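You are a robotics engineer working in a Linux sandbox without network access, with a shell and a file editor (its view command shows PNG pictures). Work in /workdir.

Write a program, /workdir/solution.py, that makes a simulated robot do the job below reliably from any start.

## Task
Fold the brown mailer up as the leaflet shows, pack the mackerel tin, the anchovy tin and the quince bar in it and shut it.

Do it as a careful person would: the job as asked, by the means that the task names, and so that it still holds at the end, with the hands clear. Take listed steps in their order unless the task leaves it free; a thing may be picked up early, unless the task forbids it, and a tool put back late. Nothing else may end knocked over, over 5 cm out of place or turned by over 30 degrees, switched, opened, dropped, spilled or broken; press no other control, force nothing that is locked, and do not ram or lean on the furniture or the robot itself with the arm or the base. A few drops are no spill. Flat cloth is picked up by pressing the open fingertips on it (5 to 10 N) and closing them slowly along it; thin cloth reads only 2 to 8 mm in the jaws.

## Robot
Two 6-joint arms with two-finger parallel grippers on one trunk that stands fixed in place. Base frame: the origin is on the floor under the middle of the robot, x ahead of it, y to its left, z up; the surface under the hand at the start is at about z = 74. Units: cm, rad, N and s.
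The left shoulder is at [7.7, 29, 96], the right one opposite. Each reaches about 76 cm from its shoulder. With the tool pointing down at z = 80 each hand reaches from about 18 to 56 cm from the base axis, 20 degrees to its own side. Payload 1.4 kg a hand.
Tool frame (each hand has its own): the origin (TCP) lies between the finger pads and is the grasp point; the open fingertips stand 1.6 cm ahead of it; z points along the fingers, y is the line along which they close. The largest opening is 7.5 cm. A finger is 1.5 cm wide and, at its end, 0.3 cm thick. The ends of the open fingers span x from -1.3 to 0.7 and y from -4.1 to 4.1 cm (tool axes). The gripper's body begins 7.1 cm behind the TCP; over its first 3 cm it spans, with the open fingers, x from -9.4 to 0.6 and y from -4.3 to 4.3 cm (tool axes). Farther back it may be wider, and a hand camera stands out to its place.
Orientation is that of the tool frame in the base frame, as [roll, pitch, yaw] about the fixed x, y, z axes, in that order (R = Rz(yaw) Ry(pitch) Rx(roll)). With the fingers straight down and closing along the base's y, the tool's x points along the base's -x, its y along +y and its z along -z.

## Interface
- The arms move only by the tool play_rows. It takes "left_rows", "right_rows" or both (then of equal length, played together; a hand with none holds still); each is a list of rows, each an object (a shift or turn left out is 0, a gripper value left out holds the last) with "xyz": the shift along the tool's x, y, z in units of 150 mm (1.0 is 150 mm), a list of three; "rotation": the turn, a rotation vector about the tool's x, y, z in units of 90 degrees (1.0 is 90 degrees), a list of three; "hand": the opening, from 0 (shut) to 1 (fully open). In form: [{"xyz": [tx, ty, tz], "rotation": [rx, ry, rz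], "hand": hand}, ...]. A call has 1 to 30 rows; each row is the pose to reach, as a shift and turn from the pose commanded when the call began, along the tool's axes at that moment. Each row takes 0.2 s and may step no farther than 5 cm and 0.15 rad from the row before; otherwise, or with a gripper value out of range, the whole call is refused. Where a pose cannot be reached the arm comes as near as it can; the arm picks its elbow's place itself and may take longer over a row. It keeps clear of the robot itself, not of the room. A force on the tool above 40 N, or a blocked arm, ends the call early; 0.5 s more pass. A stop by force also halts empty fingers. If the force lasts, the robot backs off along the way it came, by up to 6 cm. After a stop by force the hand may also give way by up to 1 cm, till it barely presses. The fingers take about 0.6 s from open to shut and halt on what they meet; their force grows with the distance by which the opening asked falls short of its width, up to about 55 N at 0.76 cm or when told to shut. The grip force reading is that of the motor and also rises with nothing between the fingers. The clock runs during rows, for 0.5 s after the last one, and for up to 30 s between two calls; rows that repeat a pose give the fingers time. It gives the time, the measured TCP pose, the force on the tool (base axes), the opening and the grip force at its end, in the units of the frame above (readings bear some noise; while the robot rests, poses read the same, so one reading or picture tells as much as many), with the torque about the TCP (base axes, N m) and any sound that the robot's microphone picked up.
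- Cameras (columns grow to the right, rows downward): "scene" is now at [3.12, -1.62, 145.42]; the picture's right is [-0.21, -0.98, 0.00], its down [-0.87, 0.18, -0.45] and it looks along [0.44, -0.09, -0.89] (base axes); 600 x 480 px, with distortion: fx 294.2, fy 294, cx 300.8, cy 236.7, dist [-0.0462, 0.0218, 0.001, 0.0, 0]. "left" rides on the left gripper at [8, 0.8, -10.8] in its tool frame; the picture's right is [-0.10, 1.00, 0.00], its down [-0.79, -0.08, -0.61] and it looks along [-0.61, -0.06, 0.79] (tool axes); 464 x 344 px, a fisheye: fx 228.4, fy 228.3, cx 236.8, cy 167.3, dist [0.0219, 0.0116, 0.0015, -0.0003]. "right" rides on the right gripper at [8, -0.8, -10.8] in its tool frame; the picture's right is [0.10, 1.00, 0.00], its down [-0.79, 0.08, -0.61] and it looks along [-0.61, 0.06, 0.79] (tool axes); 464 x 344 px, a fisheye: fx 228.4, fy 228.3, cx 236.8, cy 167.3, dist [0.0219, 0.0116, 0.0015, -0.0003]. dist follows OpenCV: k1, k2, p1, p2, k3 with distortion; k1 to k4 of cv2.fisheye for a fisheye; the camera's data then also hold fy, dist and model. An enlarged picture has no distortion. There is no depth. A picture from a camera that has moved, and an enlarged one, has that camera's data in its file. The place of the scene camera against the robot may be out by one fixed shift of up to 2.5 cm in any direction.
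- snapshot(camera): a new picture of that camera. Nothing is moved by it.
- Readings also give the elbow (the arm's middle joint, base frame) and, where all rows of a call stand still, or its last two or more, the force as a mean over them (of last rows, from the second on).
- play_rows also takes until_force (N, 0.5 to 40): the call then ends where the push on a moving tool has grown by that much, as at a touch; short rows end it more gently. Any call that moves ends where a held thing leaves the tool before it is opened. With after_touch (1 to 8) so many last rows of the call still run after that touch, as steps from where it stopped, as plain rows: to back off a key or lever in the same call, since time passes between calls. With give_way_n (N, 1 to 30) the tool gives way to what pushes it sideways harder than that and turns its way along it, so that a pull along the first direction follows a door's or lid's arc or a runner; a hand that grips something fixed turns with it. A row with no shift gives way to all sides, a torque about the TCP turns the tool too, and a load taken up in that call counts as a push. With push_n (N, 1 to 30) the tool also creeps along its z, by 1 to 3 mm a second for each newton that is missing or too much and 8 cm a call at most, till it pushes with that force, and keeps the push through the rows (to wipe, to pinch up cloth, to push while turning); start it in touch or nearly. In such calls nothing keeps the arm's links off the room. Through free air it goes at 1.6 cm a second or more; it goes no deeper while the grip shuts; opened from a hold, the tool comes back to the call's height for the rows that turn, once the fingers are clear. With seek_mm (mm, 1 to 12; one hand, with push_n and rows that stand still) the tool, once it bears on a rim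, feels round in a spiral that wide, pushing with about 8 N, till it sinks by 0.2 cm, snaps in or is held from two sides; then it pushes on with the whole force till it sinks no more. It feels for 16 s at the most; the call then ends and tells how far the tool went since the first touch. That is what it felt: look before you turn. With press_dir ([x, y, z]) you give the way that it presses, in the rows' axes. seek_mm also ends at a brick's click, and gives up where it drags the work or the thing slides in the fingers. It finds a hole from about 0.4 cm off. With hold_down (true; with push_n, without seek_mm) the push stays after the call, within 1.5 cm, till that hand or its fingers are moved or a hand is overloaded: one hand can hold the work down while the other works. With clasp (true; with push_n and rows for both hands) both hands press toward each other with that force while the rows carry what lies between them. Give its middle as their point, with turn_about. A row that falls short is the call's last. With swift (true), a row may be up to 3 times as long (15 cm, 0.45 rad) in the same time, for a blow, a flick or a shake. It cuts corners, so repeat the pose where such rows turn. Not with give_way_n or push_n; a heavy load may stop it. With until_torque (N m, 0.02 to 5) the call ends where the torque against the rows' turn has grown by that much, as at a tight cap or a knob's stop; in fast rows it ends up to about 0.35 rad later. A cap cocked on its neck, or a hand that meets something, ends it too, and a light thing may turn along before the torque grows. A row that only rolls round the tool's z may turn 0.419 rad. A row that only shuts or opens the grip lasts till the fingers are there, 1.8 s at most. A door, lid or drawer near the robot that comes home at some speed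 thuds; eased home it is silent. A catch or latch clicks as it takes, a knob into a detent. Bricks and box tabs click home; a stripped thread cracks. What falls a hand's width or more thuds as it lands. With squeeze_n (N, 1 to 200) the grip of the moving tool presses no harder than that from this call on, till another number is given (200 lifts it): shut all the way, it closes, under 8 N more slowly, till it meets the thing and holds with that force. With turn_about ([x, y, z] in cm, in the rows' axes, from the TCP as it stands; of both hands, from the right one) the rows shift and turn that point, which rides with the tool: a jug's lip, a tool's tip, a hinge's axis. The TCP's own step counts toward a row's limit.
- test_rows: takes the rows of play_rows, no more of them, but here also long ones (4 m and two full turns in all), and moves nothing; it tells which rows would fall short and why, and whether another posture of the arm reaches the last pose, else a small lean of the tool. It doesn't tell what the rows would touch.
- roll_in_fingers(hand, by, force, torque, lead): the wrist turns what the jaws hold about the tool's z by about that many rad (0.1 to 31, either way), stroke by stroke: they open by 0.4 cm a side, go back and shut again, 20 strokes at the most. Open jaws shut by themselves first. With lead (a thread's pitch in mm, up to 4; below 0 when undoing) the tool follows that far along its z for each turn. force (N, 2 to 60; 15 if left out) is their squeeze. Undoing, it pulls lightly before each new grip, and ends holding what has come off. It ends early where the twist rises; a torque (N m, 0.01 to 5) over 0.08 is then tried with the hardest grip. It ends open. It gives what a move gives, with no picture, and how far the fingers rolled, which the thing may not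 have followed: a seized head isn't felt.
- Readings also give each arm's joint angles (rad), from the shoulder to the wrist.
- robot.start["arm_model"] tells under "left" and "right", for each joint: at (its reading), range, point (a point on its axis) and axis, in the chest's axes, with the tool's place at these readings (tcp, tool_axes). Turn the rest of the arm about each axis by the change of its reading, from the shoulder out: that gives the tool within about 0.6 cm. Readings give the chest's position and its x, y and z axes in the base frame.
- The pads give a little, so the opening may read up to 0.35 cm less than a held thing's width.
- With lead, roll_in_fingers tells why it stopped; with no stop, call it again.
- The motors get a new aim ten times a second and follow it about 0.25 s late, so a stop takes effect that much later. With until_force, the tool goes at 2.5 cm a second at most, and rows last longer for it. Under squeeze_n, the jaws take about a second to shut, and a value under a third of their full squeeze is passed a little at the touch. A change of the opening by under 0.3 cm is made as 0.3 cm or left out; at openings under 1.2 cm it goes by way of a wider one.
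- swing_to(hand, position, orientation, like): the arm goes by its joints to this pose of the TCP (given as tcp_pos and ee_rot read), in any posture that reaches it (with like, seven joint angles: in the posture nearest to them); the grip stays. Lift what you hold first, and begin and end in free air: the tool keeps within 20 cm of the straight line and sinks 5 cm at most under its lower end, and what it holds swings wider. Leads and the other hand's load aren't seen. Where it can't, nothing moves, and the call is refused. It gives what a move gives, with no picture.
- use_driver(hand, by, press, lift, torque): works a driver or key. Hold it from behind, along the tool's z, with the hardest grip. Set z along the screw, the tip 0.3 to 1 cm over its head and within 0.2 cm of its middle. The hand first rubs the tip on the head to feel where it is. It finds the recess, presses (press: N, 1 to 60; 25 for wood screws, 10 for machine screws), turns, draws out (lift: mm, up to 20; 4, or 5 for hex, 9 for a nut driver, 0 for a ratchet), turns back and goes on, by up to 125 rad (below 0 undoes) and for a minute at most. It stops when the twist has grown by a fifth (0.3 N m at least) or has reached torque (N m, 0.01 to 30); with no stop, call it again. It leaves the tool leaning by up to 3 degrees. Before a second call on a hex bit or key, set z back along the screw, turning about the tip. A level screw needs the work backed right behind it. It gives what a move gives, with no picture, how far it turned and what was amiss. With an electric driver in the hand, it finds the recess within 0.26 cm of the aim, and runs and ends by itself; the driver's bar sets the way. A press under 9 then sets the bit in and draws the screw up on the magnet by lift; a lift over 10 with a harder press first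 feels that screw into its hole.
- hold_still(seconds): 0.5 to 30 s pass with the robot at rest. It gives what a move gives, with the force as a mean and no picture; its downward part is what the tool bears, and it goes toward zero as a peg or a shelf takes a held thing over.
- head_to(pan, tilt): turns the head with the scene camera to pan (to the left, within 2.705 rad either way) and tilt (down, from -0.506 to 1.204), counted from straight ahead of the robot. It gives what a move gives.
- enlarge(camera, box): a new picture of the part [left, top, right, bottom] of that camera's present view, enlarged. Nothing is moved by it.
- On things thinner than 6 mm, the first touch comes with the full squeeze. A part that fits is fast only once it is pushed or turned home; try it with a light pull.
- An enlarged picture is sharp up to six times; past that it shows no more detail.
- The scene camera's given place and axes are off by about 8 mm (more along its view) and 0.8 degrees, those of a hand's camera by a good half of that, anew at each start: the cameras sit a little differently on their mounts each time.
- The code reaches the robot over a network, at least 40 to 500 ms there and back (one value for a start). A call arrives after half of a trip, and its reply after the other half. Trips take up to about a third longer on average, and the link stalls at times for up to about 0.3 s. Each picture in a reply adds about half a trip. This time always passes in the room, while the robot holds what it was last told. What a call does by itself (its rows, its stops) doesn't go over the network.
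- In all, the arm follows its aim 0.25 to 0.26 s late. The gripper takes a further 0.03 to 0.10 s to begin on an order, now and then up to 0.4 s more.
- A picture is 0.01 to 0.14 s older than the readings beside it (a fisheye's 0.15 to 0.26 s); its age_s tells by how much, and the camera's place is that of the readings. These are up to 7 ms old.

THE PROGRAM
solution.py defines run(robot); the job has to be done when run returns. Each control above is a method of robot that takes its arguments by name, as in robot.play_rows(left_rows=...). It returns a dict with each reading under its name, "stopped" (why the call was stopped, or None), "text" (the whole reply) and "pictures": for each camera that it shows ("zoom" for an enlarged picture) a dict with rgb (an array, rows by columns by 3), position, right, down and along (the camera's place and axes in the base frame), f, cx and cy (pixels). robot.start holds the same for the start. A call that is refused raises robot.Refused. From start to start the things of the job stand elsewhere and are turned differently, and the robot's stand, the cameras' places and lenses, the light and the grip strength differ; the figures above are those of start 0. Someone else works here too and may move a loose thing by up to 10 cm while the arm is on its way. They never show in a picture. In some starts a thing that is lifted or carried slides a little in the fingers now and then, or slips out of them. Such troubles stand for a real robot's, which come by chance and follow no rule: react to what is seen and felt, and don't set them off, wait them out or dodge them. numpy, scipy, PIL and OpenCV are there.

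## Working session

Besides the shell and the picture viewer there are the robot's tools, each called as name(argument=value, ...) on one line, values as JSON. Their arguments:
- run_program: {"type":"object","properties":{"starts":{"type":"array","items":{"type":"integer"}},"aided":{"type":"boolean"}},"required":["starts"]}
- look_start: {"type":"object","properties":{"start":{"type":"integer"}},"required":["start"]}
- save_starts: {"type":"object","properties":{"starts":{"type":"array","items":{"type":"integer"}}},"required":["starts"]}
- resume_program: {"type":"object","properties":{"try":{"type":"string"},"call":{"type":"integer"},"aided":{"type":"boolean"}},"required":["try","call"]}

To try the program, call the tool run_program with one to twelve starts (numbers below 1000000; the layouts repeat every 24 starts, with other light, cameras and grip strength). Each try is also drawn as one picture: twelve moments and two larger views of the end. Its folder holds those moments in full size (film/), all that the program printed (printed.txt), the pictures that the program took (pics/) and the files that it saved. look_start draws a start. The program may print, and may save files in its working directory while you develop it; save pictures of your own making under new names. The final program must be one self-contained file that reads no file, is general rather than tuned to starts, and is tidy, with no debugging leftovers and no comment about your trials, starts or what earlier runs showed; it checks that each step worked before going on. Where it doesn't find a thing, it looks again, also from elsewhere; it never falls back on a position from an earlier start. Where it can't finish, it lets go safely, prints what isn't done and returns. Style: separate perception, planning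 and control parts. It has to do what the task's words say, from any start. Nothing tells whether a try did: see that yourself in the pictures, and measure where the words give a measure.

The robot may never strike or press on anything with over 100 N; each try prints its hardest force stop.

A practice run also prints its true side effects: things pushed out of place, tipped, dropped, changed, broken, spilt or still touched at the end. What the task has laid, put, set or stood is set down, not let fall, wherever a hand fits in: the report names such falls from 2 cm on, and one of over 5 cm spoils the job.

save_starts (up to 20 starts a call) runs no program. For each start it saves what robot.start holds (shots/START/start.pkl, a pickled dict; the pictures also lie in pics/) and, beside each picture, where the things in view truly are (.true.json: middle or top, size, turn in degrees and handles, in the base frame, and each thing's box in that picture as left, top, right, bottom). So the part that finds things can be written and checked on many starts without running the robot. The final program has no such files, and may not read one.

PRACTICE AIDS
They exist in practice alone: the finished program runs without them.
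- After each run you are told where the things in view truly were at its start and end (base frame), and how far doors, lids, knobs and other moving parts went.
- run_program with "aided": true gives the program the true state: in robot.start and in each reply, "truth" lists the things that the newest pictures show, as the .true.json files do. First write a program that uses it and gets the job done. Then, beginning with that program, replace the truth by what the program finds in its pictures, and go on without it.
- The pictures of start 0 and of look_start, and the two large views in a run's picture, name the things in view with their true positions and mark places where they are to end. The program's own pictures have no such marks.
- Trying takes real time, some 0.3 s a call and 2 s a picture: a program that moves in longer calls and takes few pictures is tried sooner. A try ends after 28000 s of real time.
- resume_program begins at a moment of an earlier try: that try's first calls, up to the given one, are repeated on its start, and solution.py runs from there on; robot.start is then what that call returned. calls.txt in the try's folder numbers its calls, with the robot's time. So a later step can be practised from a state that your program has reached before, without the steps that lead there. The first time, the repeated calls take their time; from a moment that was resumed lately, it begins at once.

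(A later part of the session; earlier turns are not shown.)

```bash
cd /workdir; ls; ls dev tmp runs | head -100
```

```text
__pycache__
dev
pics
runs
shots
solution.py
start0
tmp
dev:
b.sh
e1.py
e2.py
e3.py
e4.py
e5.py
kin.py
mont.py
mot.py
util.py

runs:
003_start0
004_start4
005_start4
006_start4
007_start4
008_start4
009_start4
010_start4
011_start4
012_start4
013_start4
014_start4
015_start4
016_start4
017_start4
018_start4
019_start4
020_start23
021_start23
022_start23
023_start4
024_start4
025_start23
026_start23
027_start23
028_start23
029_start23
030_start23
031_start23
032_start23
033_start4
034_start4

tmp:
a.png
fitc.py
geo.py
idk.py
leaf.png
m0.png
m1.png
plate.py
rect.png
rect.py
rect2.py
summ.py
t.py
top.py
```

```bash
cd /workdir; cat dev/kin.py; cat dev/mot.py; cat dev/util.py; cat dev/b.sh
```

```text
import math
import numpy as np
from scipy.spatial.transform import Rotation as Rot

SIDE = {'left': 1.0, 'right': -1.0}
Q_LO = np.array([-2.583, -1.535, 0.035, -1.535, 0.035, -2.059])
Q_HI = np.array([3.019, 2.059, 3.054, 1.535, 3.106, 2.059])
UPPER, FORE, FORE_BEND, WRIST, HAND, CRANK = 26.4, 25.22, 0.240, 7.39, 16.63, 4.42

def unit(v):
    v = np.asarray(v, float)
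    return v / np.linalg.norm(v)

def rot(axis, angle):
    return Rot.from_rotvec(unit(axis) * angle).as_matrix()

def ik(hand, p, R):
    """Joint angles (elbow up) for a tool pose, or None when out of reach."""
    s = SIDE[hand]
    w = np.asarray(p) - HAND * R[:, 2] - CRANK * R[:, 0] - (6.0, 30.0 * s, 96.0)
    head = math.atan2(w[1], w[0])
    er = np.array([math.cos(head), math.sin(head), 0.0]); en = np.array([-er[1], er[0], 0.0])
    z = R[:, 2]
    pitch = math.atan2(z @ er, z[2]) % (2 * math.pi)
    side = math.asin(max(-1, min(1, z @ en)))
    link = er * math.sin(pitch) + np.array([0, 0, math.cos(pitch)])
    r = math.hypot(w[0], w[1]) - 2.0 - WRIST * math.sin(pitch)
    h = w[2] - WRIST * math.cos(pitch)
    d = math.hypot(r, h)
    c = (d * d - UPPER ** 2 - FORE ** 2) / (2 * UPPER * FORE)
    if abs(c) > 1:
        return None
    bend = math.acos(c)
    q2 = math.atan2(r, h) - math.atan2(FORE * math.sin(bend), UPPER + FORE * c)
    q4 = bend + FORE_BEND
    x0 = np.cross(en, link)
    y0 = np.cross(z, x0)
    roll = math.atan2(R[:, 0] @ y0, R[:, 0] @ x0)
    return np.array([-s * head, q2, q4, pitch - q2 - q4, math.pi / 2 + s * side, -s * roll])

def margin(hand, p, R):
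    q = ik(hand, p, R)
    if q is None: return -1.0
    return float(min((q - Q_LO).min(), (Q_HI - q).min(), q[2] - FORE_BEND - 0.1))

def arm_points(hand, p, R):
    q = ik(hand, p, R); s = SIDE[hand]
    er = np.array([math.cos(-s * q[0]), math.sin(-s * q[0]), 0]); ez = np.array([0, 0, 1.0])
    sh = np.array([6, 30 * s, 96.0]) + 2 * er
    el = sh + UPPER * (er * math.sin(q[1]) + ez * math.cos(q[1]))
    a = q[1] + q[2] - FORE_BEND
    wr = el + FORE * (er * math.sin(a) + ez * math.cos(a))
    return sh, el, wr, np.asarray(p) - HAND * R[:, 2] - CRANK * R[:, 0]

def frame(z, x):
    z = unit(z); x = np.asarray(x, float); x = unit(x - (x @ z) * z)
    return np.column_stack([x, np.cross(z, x), z])

def arm_spheres(hand, p, R, opening):
    """Centres and radii of spheres that cover a hand, its wrist and its forearm."""
    q = ik(hand, p, R); s = SIDE[hand]
    _, _, wr, W = arm_points(hand, p, R)
    er = np.array([math.cos(-s * q[0]), math.sin(-s * q[0]), 0]); en = np.array([-er[1], er[0], 0])
    link = unit(W - wr); out = np.cross(link, en)
    fore = er * math.sin(q[1] + q[2]) + np.array([0, 0, math.cos(q[1] + q[2])])
    T = lambda *v: p + R @ np.array(v, float)
    o = 3.75 * opening; C = []
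    for k in (1, -1):
        C += [(T(0, k * (o + .1), 1.3), T(0, k * (o + .9), -5), .4), (T(0, k * (o + .1), 1.3), T(-6, k * (o + 1), -5), .3),
              (T(-.5, k * (o + 1.1), -6), T(-8.3, k * (o + 1.1), -6), .8)]
    C += [(T(x, -3.2, -8.1), T(x, 3.2, -8.1), .9) for x in (-.6, -4.4, -8.2)]
    C += [(T(-4.4, 0, -10), T(-4.4, 0, -18), 2.5), (T(8, 0, -10.8), T(4, 0, -11.3), 1.2),
          (W + .9 * out + 1.3 * link, W + 6.9 * out + 1.3 * link, 3.3), (wr, wr + .1 * en, 4.9),
          (wr + 2.9 * out, W + 4.1 * out, 3.0), (wr - 3 * fore, wr - 22 * fore, 3.5)]
    t = np.linspace(0, 1, 6)[:, None]
    return np.vstack([a + (b - a) * t for a, b, _ in C]), np.repeat([c[2] for c in C], 6)

def arm_gap(left, right):
    (a, ra), (b, rb) = left, right
    return float((np.linalg.norm(a[:, None] - b, axis=2) - ra[:, None] - rb).min())

def plate_gap(sph):
    b, r = sph
    return float((np.hypot(np.maximum(b[:, 0] - 20.8, 0), b[:, 2] - 87.0) - r).min())

def chain(hand, q):
    """Joint axes, points on them, and the tool pose at joint angles q."""
    s = SIDE[hand]; ez = np.array([0, 0, 1.0])
    er = np.array([math.cos(-s * q[0]), math.sin(-s * q[0]), 0]); en = np.array([-er[1], er[0], 0])
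    way = lambda a: er * math.sin(a) + ez * math.cos(a)
    foot = np.array([6, 30 * s, 96.0]); sh = foot + 2 * er
    el = sh + UPPER * way(q[1]); wr = el + FORE * way(q[1] + q[2] - FORE_BEND)
    link = way(q[1] + q[2] + q[3]); W = wr + WRIST * link
    side = s * (q[4] - math.pi / 2); z = link * math.cos(side) + en * math.sin(side)
    x0 = np.cross(en, link); x = x0 * math.cos(-s * q[5]) + np.cross(z, x0) * math.sin(-s * q[5])
    R = np.column_stack([x, np.cross(z, x), z])
    return np.array([-s * ez, en, en, en, -s * x0, -s * z]), np.array([foot, sh, el, wr, W, W]), W + HAND * z + CRANK * x, R

def fk(hand, q):
    return chain(hand, q)[2:]

def lever(hand, q, point):
    """Rows: how far (cm) a point on the tool moves per radian of each joint."""
    axes, pts, _, _ = chain(hand, q)
    return np.cross(axes, point - pts)
TIP = np.array([0.0, 0.0, 1.6])
KP = np.array([80, 80, 80, 10, 10, 10.0])
FRICTION = np.array([.5, 1.0, 1.0, .09, .09, .09])
class Aim:
    """A point of the tool (off) at a place, with an orientation, pushing with force F."""
    def __init__(s, pt, R, F=(0, 0, 0), g=None, off=TIP):
        s.pt, s.R, s.F, s.g, s.off = np.array(pt, float), R, np.array(F, float), g, np.array(off, float)
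    @property
    def p(s): return s.pt - s.R @ s.off
    def but(s, **k):
        d = dict(pt=s.pt, R=s.R, F=s.F, g=None, off=s.off); d.update(k); return Aim(**d)
    def toward(s, o, t):
        a = s.p + s.R @ o.off
        R = s.R @ Rot.from_rotvec(t * Rot.from_matrix(s.R.T @ o.R).as_rotvec()).as_matrix()
        return Aim(a + t * (o.pt - a), R, s.F + t * (o.F - s.F), o.g, o.off)
    def command(s, h):
        q = ik(h, s.p, s.R)
        if q is None or not s.F.any(): return s.p, s.R
        return fk(h, q + lever(h, q, s.pt) @ s.F / 100 / KP)
def turn_between(A, B): return np.linalg.norm(Rot.from_matrix(A.T @ B).as_rotvec())
class Arms:
    def __init__(self, robot):
        self.robot = robot; self.r = robot.start; self.n = 0; self.log = []
        self.cmd = {h: self.meas(h) for h in SIDE}
        self.aim = {h: Aim(self.tip(h), self.meas(h)[1]) for h in SIDE}
        self.T = {}; self.keep(self.r)
    def keep(self, r):
        if 'left_tcp_pos' in r: self.r = r
        for t in r.get('truth') or []: self.T[t['name'].replace('brown mailer ', '')] = t
        return r
    def call(self, name, **k):
        self.n += 1
        r = self.keep(getattr(self.robot, name)(**k))
        for l in r['text'].split('\n'):
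            if not l.startswith(('left_', 'right_', 'chest', 'head', 'clock', 'taken', 'stopped in', 'stops so')) and 'joints allow' not in l and 'times; it' not in l: print('  #', self.n, l[:170])
        return r
    def meas(self, h):
        return np.array(self.r[h + '_tcp_pos'], float), Rot.from_euler('xyz', self.r[h + '_ee_rot']).as_matrix()
    def tip(self, h, off=TIP):
        p, R = self.meas(h); return p + R @ off
    def push(self, h):
        q = ik(h, *self.meas(h)); qc = ik(h, *self.cmd[h])
        if q is None or qc is None: return np.zeros(3)
        J = lever(h, q, self.tip(h, self.aim[h].off)) / 100
        return np.linalg.lstsq(J / FRICTION[:, None], KP * (qc - q) / FRICTION, rcond=None)[0]
    def swing(self, h, a):
        q = ik(h, a.p, a.R); k = {}
        if q is not None: k['like'] = [float(v) for v in np.insert(q, 2, 0.0)]
        r = self.call('swing_to', hand=h, position=[float(v) for v in a.p], orientation=[float(v) for v in Rot.from_matrix(a.R).as_euler('xyz')], **k)
        self.cmd[h] = (a.p, a.R); self.aim[h] = a
        if r['stopped']: raise RuntimeError('swing')
        return r
    def move(self, step=2.0, turn=0.12, hold=0, **kw):
        paths = {h: kw.pop(h) for h in SIDE if h in kw}
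        paths = {h: v if isinstance(v, list) else [v] for h, v in paths.items()}
        n = max(len(v) for v in paths.values())
        rows = {h: [] for h in paths}; cur = {h: self.aim[h] for h in paths}
        for i in range(n):
            tg = {h: v[min(i, len(v) - 1)] for h, v in paths.items()}; m = 1
            for h in paths:
                a, b = cur[h].command(h), tg[h].command(h)
                m = max(m, math.ceil(max(np.linalg.norm(a[0] - b[0]) / step, turn_between(a[1], b[1]) / turn) - 1e-6))
            for h in paths:
                rows[h] += [cur[h].toward(tg[h], j / m) for j in range(1, m + 1)]; cur[h] = tg[h]
        for h in paths: rows[h] += [rows[h][-1]] * hold
        for a in range(0, len(rows[h]), 30):
            args = {}
            for h in paths:
                p0, R0 = self.cmd[h]; out = []
                for w in rows[h][a:a + 30]:
                    p, R = w.command(h)
                    if margin(h, p, R) < -0.01: print('  !reach', h, p.round(1), None if ik(h, p, R) is None else ik(h, p, R).round(2))
                    row = {'xyz': (R0.T @ (p - p0) / 15).tolist(), 'rotation': (Rot.from_matrix(R0.T @ R).as_rotvec() / (math.pi / 2)).tolist()}
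                    if w.g is not None: row['hand'] = float(w.g)
                    out.append(row)
                args[h + '_rows'] = out
            r = self.call('play_rows', **args, **kw)
            for h in paths: self.aim[h] = rows[h][a:a + 30][-1]; self.cmd[h] = self.aim[h].command(h)
            if 'out of reach' in r['text'] or r['stopped']: raise RuntimeError(str(r['stopped']))
        return r
np.set_printoptions(precision=2, suppress=True, linewidth=200)
def proj(p,P):
    d=np.asarray(P)-p['position']; z=d@p['along']
    return np.array([p['f']*(d@p['right'])/z+p['cx'],p['f']*(d@p['down'])/z+p['cy']])
AB={'front wall':'F','back wall':'B','lid':'Ld','tuck flap':'Tk','left front ear':'lfe','left back ear':'lbe','right front ear':'rfe','right back ear':'rbe','left outer wall':'lo','left wall top':'lt','left inner wall':'li','right outer wall':'ro','right wall top':'rt','right inner wall':'ri','left lid wing':'lw','right lid wing':'rw'}
def vs(v,n=1): return ','.join(f'{x:.{n}f}' for x in v)
def st(A,tag='',hands=('left','right')):
    m=A.T['brown mailer']; B=Box(A)
    s=f"{A.n} {tag} box {vs(m['centre'])} {m['yaw']:.0f} t{m['tilt']} "+' '.join(f"{a}={A.T[n]['now']:.0f}" for n,a in AB.items() if n in A.T and abs(A.T[n]['now'])>0.6)
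    for h in hands:
        s+=f" |{h[0]} {vs(B.loc(A.tip(h,A.aim[h].off)))} F {vs(B.R.T@A.push(h))}"
        if .02<A.r[h+'_grip_width']<7.3: s+=f" w{A.r[h+'_grip_width']}"
    print(s)
def lean(tilt,toward,xdir):
    """tool pointing down, its body leaning by tilt deg toward heading 'toward' (deg); camera side at heading xdir"""
    t=np.radians(toward); x=np.radians(xdir)
    return rot([-math.sin(t),math.cos(t),0],np.radians(tilt))@frame([0,0,-1],[math.cos(x),math.sin(x),0])
def zoom(A,P,w=70):
    sc=A.sc; c=proj(sc,P)
    return A.call('enlarge',camera='scene',box=[int(c[0]-w),int(c[1]-w*.8),int(c[0]+w),int(c[1]+w*.8)])
def park(A):
    A.swing('left',Aim([25,45,98],lean(0,0,180))); A.swing('right',Aim([25,-45,98],lean(0,0,180)))
    A.sc=A.call('snapshot',camera='scene')['pictures']['scene']
class Box:
    def __init__(s,A):
        m=A.T['brown mailer']; s.yaw=m['yaw']; s.R=rot([0,0,1],math.radians(s.yaw)); s.c=np.array([*m['centre'][:2],74.0])
    def P(s,X,Y,Z): return s.c+s.R@np.array([X,Y,Z],float)
    def aim(s,pt,R,F=(0,0,0),**k): return Aim(s.P(*pt),s.R@R,s.R@np.array(F,float),**k)
    def loc(s,p): return s.R.T@(p-s.c)
def gaps(A):
    S={h:arm_spheres(h,*A.cmd[h],A.r[h+'_grip_width']/7.5) for h in SIDE}
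    return round(arm_gap(S['left'],S['right']),1),round(plate_gap(S['left']),1),round(plate_gap(S['right']),1)
def RX(d): return rot([1,0,0],math.radians(d))
def RY(d): return rot([0,1,0],math.radians(d))
def RZ(d): return rot([0,0,1],math.radians(d))
def hz(A,h,off,w=40):
    """zoom of the hand camera about a tool point"""
    s=-SIDE[h]*-1
    pos=np.array([8,.8*s,-10.8]); ri=unit([-.10*s,1,0]); al=unit([-.61,-.06*s,.79]); dn=np.cross(al,ri)
    d=np.array(off,float)-pos; x,y,z=d@ri,d@dn,d@al; r=math.hypot(x,y); th=math.atan2(r,z)
    u,v=236.8+228.4*th*x/r,167.3+228.4*th*y/r
    return A.call('enlarge',camera=h,box=[int(u-w),int(v-w*.75),int(u+w),int(v+w*.75)])
#!/bin/bash
# build an experiment into solution.py
cd /workdir; cat dev/kin.py dev/mot.py "$@" > solution.py; python3 -m py_compile solution.py
```

View /workdir/start0/pics/000_scene.png

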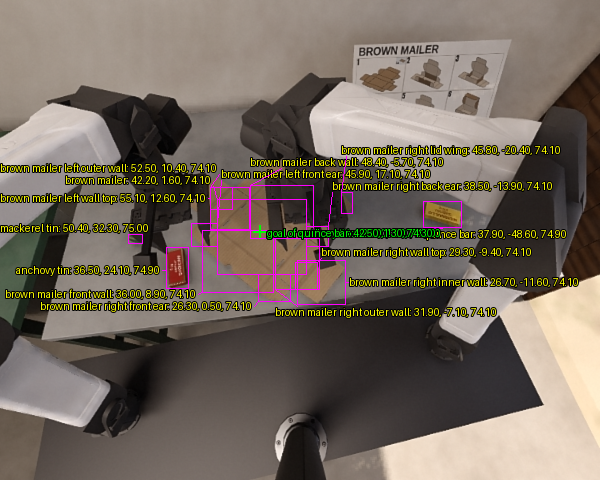

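```bash
cd /workdir; for f in dev/e1.py dev/e2.py dev/e3.py dev/e4.py dev/e5.py; do echo "== $f"; cat $f; done; cat tmp/top.py; cat dev/mont.py; cat shots/4/pics/*scene.true.json | head -c 5000
```

```text
== dev/e1.py
def run(robot):
    A=Arms(robot); park(A); h='right'; d=-1
    A.swing(h,Aim([42,-2,82],lean(10,-150,-150)))
    for name,R,g,F in (('side30',lean(30,-90,180),0,8),('cam25',lean(25,-150,-150),0,8),('vert',lean(0,-150,-150),0,8),('open cam20',lean(20,-150,-150),1,8),('wedge20',lean(20,-90,90+75),0,8),('cam25 15N',lean(25,-150,-150),0,15),('cam25 4N',lean(25,-150,-150),0,4),('side10',lean(10,-90,180),0,8)):
        B=Box(A); p=B.P(0,3,.3)
        A.move(right=Aim(p+[0,0,3],R,g=g),hold=3)
        A.move(right=Aim(p,R,[0,0,-F]),step=.7); t0=A.tip(h); c0=Box(A).c; p[2]=t0[2]
        A.move(right=[Aim(p,R,[0,d*.4*F,-F]),Aim(p+[0,6*d,0],R,[0,d*.4*F,-F])],step=1.5)
        print(name,'tip',vs(A.tip(h)-t0),'box',vs(Box(A).c-c0),Box(A).yaw,'F',vs(A.push(h)))
        A.move(right=[Aim(A.tip(h),R,[0,0,-2]),Aim(A.tip(h)+[0,0,3],R)]); d=1 if Box(A).c[1]<-1 else -1
== dev/e2.py
def run(robot):
    A=Arms(robot); park(A)
    RL=lean(35,90,100)
    A.swing('left',Aim([39,6,80],RL))
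    A.move(left=Aim([39,6,76],RL,g=0),squeeze_n=10)
    A.move(left=Aim([39,6,74.5],RL,[0,0,-5]),step=0.7)
    A.move(left=Aim(A.tip('left'),RL,[0,0,-15]),step=0.7); hold=A.aim['left']
    B=Box(A); R=lean(5,0,-90); N=4
    A.move(right=B.aim((27,0,8),R,g=0),step=4)
    A.call('snapshot',camera='scene')
    f=lambda X,Z,F=(0,0,0),tl=5:B.aim((X,0,Z),lean(tl,0,-90),F)
    A.move(right=[f(25,3),f(24.8,1),f(24.8,0,(0,0,-2))],step=1.5); z0=B.loc(A.tip('right'))[2]
    A.move(right=f(23.8,z0,(-N,0,-2)),step=.7); x0,_,z1=B.loc(A.tip('right'))
    A.move(right=[f(x0-Z*Z/22,z0+Z,(-N,0,1),5+max(0,Z-1)*8) for Z in (.2,.8,1.5,2.2,3,4,5,6)],step=3); st(A,'up',['right'])
    A.move(right=[f(19,4,(-2,0,0),45)],step=1); st(A,'under',['right'])
    arc=lambda a,r=5:f(10.33+r*math.cos(math.radians(a))+.4*math.sin(math.radians(a)),z0+.5+r*math.sin(math.radians(a)),tl=50)
    for a in (20,30,45,60,90,120):
        A.move(right=[arc(b) for b in range(15,a+1,15)]+[arc(a)],step=1.5); st(A,a,['right'])
        if a==90: zoom(A,B.P(10,0,5))
        A.move(right=[arc(b) for b in range(a,14,-15)]+[f(21,1.2,tl=50)],step=1.5); st(A,'rel',[])
    A.call('hold_still',seconds=20); st(A,'20s',[])
    zoom(A,B.P(10,0,5))
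== dev/e3.py
def ex(r):
    skip=('left_','right_','chest','head','clock')
    return [l for l in r['text'].split('\n') if not l.startswith(skip)], r['clock']
def run(robot):
    A=Arms(robot); park(A)
    RL=lean(25,110,120); RR=lean(30,180,-90)
    A.swing('left',*at([41,9,80],RL)); A.swing('right',*at([26.5,-4,80],RR))
    r=A.move(left=[at([41,9,76],RL,0)],right=[at([26.5,-4,76],RR,0)],squeeze_n=10); st(A); print(ex(r))
    r=A.move(left=[at([41,9,72.5],RL)],right=[at([26.5,-4,72.8],RR)],step=0.7); st(A); print(ex(r))
    r=A.call('hold_still',seconds=2); st(A); print(ex(r))
    r=A.move(left=[at([41,9,72.],RL)],right=[at([26.5,-4,72.3],RR)],step=0.7); st(A); print(ex(r))
    r=A.move(left=[at([41,9,71.5],RL)],right=[at([26.5,-4,71.8],RR)],step=0.7); st(A); print(ex(r))
    r=A.move(left=[at([41,9,71.],RL)],right=[at([26.5,-4,71.3],RR)],step=0.7); st(A); print(ex(r))
    r=A.move(left=[at([41,9,70.5],RL)],right=[at([26.5,-4,70.8],RR)],step=0.7); st(A); print(ex(r))
    r=A.move(left=[at([41,9,78],RL)],right=[at([26.5,-4,78],RR)],step=0.7); st(A); print(ex(r))
    r=A.move(left=[at([41,9,70],RL)],step=0.7,until_force=6); st(A); print(ex(r))
    r=A.move(left=[A.cmd['left']]*3,push_n=10,hold_down=True); st(A); print(ex(r))
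    r=A.move(right=[at([26.5,-4,76],RR)],step=0.7); st(A); print(ex(r))
    r=A.move(right=[A.cmd['right']]*5,push_n=4); st(A); print(ex(r))
== dev/e4.py
import pickle
def run(robot):
    A=Arms(robot); rg=np.random.default_rng(1); out=[]
    def rnd(h,xr,yr,zr,tm):
        while True:
            R=lean(rg.uniform(0,tm),rg.uniform(-180,180),rg.uniform(-180,180))
            p=np.array([rg.uniform(*xr),rg.uniform(*yr),rg.uniform(*zr)])
            if margin(h,p,R)>0.15: return p,R
    A.swing('right',[30,-40,92],lean(0,0,180))
    for k in range(13):
        if k==0: pl=(np.array([30,50,95.]),lean(0,0,180))
        else: pl=rnd('left',(36,46),(0,10),(84,90),30)
        try: A.swing('left',*pl)
        except robot.Refused: continue
        gl=k%2; A.grip('left',gl); gr=(k//2)%2; A.grip('right',gr)
        p0,R0=A.cmd['right']
        for j in range(120 if k==0 else 40):
            while True:
                p,R=rnd('right',(15,32),(-20,15),(74,86),60) if k==0 else rnd('right',pl[0][0]+np.array([-8,8]),pl[0][1]+np.array([-6,3]),(78,92),45)
                rv=Rot.from_matrix(R0.T@R).as_rotvec()
                ts=np.linspace(.42,1,30)
                P=[(p0+(p-p0)*t,R0@Rot.from_rotvec(rv*min(1,t/.42)).as_matrix()) for t in ts]
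                if all(margin('right',*q)>0.05 for q in P): break
            rows=[{'xyz':(R0.T@(a-p0)/15).tolist(),'rotation':(Rot.from_matrix(R0.T@b).as_rotvec()/(math.pi/2)).tolist()} for a,b in P]
            r=robot.test_rows(right_rows=rows)
            out.append((A.meas('left'),gl,gr,P,r['text']))
    print(out[3][-1][:700]); print(out[130][-1][:700])
    pickle.dump(out,open('probe.pkl','wb'))
== dev/e5.py
import pickle
def run(robot):
    A=Arms(robot); park(A); rg=np.random.default_rng(0)
    for h,y,tw in (('right',-26,-100),('left',33,100)):
        s=SIDE[h]
        for k,(x,R) in enumerate(((33,lean(0,0,180)),(45,lean(25,s*150,s*120)),(38,lean(30,s*90,180)))):
            A.move(**{h:[at([x,y,80],R,0)]},step=4,squeeze_n=10)
            for j in range(12):
                A.move(**{h:[at(np.array([x,y,79])+rg.uniform(-1.5,1.5,3),Rot.from_rotvec(rg.uniform(-.06,.06,3)).as_matrix()@R)]},hold=2)
            A.move(**{h:[at([x,y,75],R)]})
            for d in ([0,0,-1],[0,0,-2],[0,0,-3],[1,0,-3],[-1,0,-3],[0,1,-3],[0,-1,-3],[0,0,-2],[0,0,-1],[0,0,0],[0,0,6]):
                A.move(**{h:[at(np.array([x,y,74])+d,R)]},hold=2)
    pickle.dump(A.log,open('log.pkl','wb'))
import json,numpy as np,cv2,sys
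from PIL import Image
def projd(p,P):
    d=P-np.array(p['position']); z=d@np.array(p['along']); x=d@np.array(p['right'])/z; y=d@np.array(p['down'])/z
    k1,k2,p1,p2,k3=p.get('dist',[0]*5); r=x*x+y*y; g=1+k1*r+k2*r*r+k3*r**3
    return p['f']*(x*g+2*p1*x*y+p2*(r+2*x*x))+p['cx'],p.get('fy',p['f'])*(y*g+p1*(r+2*y*y)+2*p2*x*y)+p['cy']
S=2.3
xs=np.arange(100,12,-1/S); ys=np.arange(85,-85,-1/S); Y,X=np.meshgrid(ys,xs); P=np.stack([X,Y,X*0+74],-1)
outs=[]
for s in range(24):
    p=json.load(open(f'shots/{s}/pics/000_scene.json')); im=np.array(Image.open(f'shots/{s}/pics/000_scene.png').convert('RGB'))
    u,v=projd(p,P); o=cv2.remap(im,u.astype('f4'),v.astype('f4'),cv2.INTER_LINEAR); o=(255*(o/255)**.7).astype('uint8')
    for x in (30,50,70):
        for y in (-60,-30,0,30,60): cv2.circle(o,(int((85-y)*S),int((100-x)*S)),2,(0,0,255),-1)
    cv2.putText(o,str(s),(3,16),0,.6,(255,0,0),2); outs.append(o)
Image.fromarray(np.vstack([np.hstack(outs[i:i+4]) for i in range(0,24,4)])).save('tmp/a.png')
import sys,glob,numpy as np
from PIL import Image,ImageDraw
# usage: mont.py out cols scale gamma files...
out,cols,sc,gam=sys.argv[1],int(sys.argv[2]),float(sys.argv[3]),float(sys.argv[4]);fs=sys.argv[5:]
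W,H=int(600*sc),int(480*sc)
M=Image.new('RGB',(W*cols,H*-(-len(fs)//cols)))
for i,f in enumerate(fs):
    im=Image.open(f).convert('RGB'); k=min(W/im.width,H/im.height); im=im.resize((int(im.width*k),int(im.height*k)),Image.LANCZOS)
    im=Image.fromarray((255*(np.array(im)/255)**gam).astype('uint8'))
    ImageDraw.Draw(im).text((3,3),f.split('/')[-1][:-4],fill=(255,255,0))
    M.paste(im,(i%cols*W,i//cols*H))
M.save(out)
{"time_s": 0.0, "things": [{"name": "brown mailer", "centre": [41.0, 2.1, 74.1], "size": [20.6, 12.8, 0.3], "yaw": -90.0, "tilt": 0, "foot_top_z": [74.0, 74.3], "box": [273, 237, 342, 280]}, {"name": "mackerel tin", "centre": [31.1, 48.3, 75.0], "size": [10.0, 5.4, 2.0], "yaw": -151.0, "tilt": 0, "foot_top_z": [74.0, 76.0], "box": [145, 252, 168, 286]}, {"name": "brown mailer inside", "top": [41.4, 2.1, 74.3], "size": [16.2, 10.1], "yaw": -90.0}, {"name": "anchovy tin", "centre": [63.3, 25.9, 74.9], "size": [10.0, 4.6, 1.8], "yaw": 11.0, "tilt": 0, "foot_top_z": [74.0, 75.8]}, {"name": "quince bar", "centre": [45.6, -37.4, 74.9], "size": [9.6, 4.4, 1.8], "yaw": 110.0, "tilt": 0, "foot_top_z": [74.0, 75.8], "box": [416, 246, 452, 266]}, {"name": "brown mailer right front ear", "centre": [31.6, -10.7, 74.1], "handles": [[32.0, -13.1, 74.1]], "moves": "turns", "axis": [-1.0, 0.0, 0.0], "pivot": [31.4, -7.9, 74.1], "now": -0.0, "shut_open": [90.0, 0.0], "box": [339, 280, 360, 300]}, {"name": "brown mailer left front ear", "centre": [31.7, 15.0, 74.1], "handles": [[32.1, 17.3, 74.1]], "moves": "turns", "axis": [1.0, 0.0, 0.0], "pivot": [31.4, 12.1, 74.1], "now": -0.0, "shut_open": [90.0, 0.0], "box": [252, 271, 273, 291]}, {"name": "brown mailer front wall", "centre": [31.5, 2.1, 74.1], "moves": "turns", "axis": [0.0, 1.0, 0.0], "pivot": [34.6, 2.1, 74.1], "now":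 0.0, "shut_open": [90.0, 0.0], "box": [270, 272, 340, 300]}, {"name": "brown mailer left outer wall", "centre": [41.1, 15.6, 74.1], "moves": "turns", "axis": [1.0, 0.0, 0.0], "pivot": [41.1, 12.4, 74.1], "now": 0.0, "shut_open": [90.0, 0.0], "box": [253, 234, 279, 272]}, {"name": "brown mailer left wall top", "centre": [41.1, 19.1, 74.1], "moves": "turns", "axis": [1.0, 0.0, 0.0], "pivot": [41.1, 18.7, 74.1], "now": 0.0, "shut_open": [90.0, 0.0], "box": [251, 235, 261, 269]}, {"name": "brown mailer right outer wall", "centre": [41.0, -11.4, 74.1], "moves": "turns", "axis": [-1.0, 0.0, 0.0], "pivot": [41.0, -8.2, 74.1], "now": 0.0, "shut_open": [90.0, 0.0], "box": [341, 249, 361, 281]}, {"name": "brown mailer left inner wall", "centre": [41.1, 22.5, 74.1], "handles": [[41.1, 24.8, 74.1]], "moves": "turns", "axis": [1.0, 0.0, 0.0], "pivot": [41.1, 19.4, 74.1], "now": 0.0, "shut_open": [90.0, 0.0], "box": [232, 234, 258, 269]}, {"name": "brown mailer right wall top", "centre": [41.0, -14.9, 74.1], "moves": "turns", "axis": [-1.0, 0.0, 0.0], "pivot": [41.0, -14.5, 74.1], "now": 0.0, "shut_open": [90.0, 0.0]}, {"name": "brown mailer right inner wall", "centre": [41.0, -18.3, 74.1], "handles": [[41.0, -20.7, 74.1]], "moves": "turns", "axis": [-1.0, 0.0, 0.0], "pivot": [41.0, -15.2, 74.1], "now": 0.0, "shut_open": [90.0, 0.0], "box": [366, 253, 385, 282]}, {"name": "brown mailer left back ear", "centre": [50.5, 14.9, 74.1], "handles": [[50.1, 17.2, 74.1]], "moves": "turns", "axis": [1.0, 0.0, 0.0], "pivot": [50.7, 12.0, 74.1], "now": 0.0, "shut_open": [90.0, 0.0], "box": [263, 221, 283, 236]}, {"name": "brown mailer right back ear", "centre": [50.4, -10.8, 74.1], "handles": [[50.0, -13.1, 74.1]], "moves": "turns", "axis": [-1.0, 0.0, 0.0], "pivot": [50.6, -7.9, 74.1], "now": 0.0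, "shut_open": [90.0, 0.0]}]}
```

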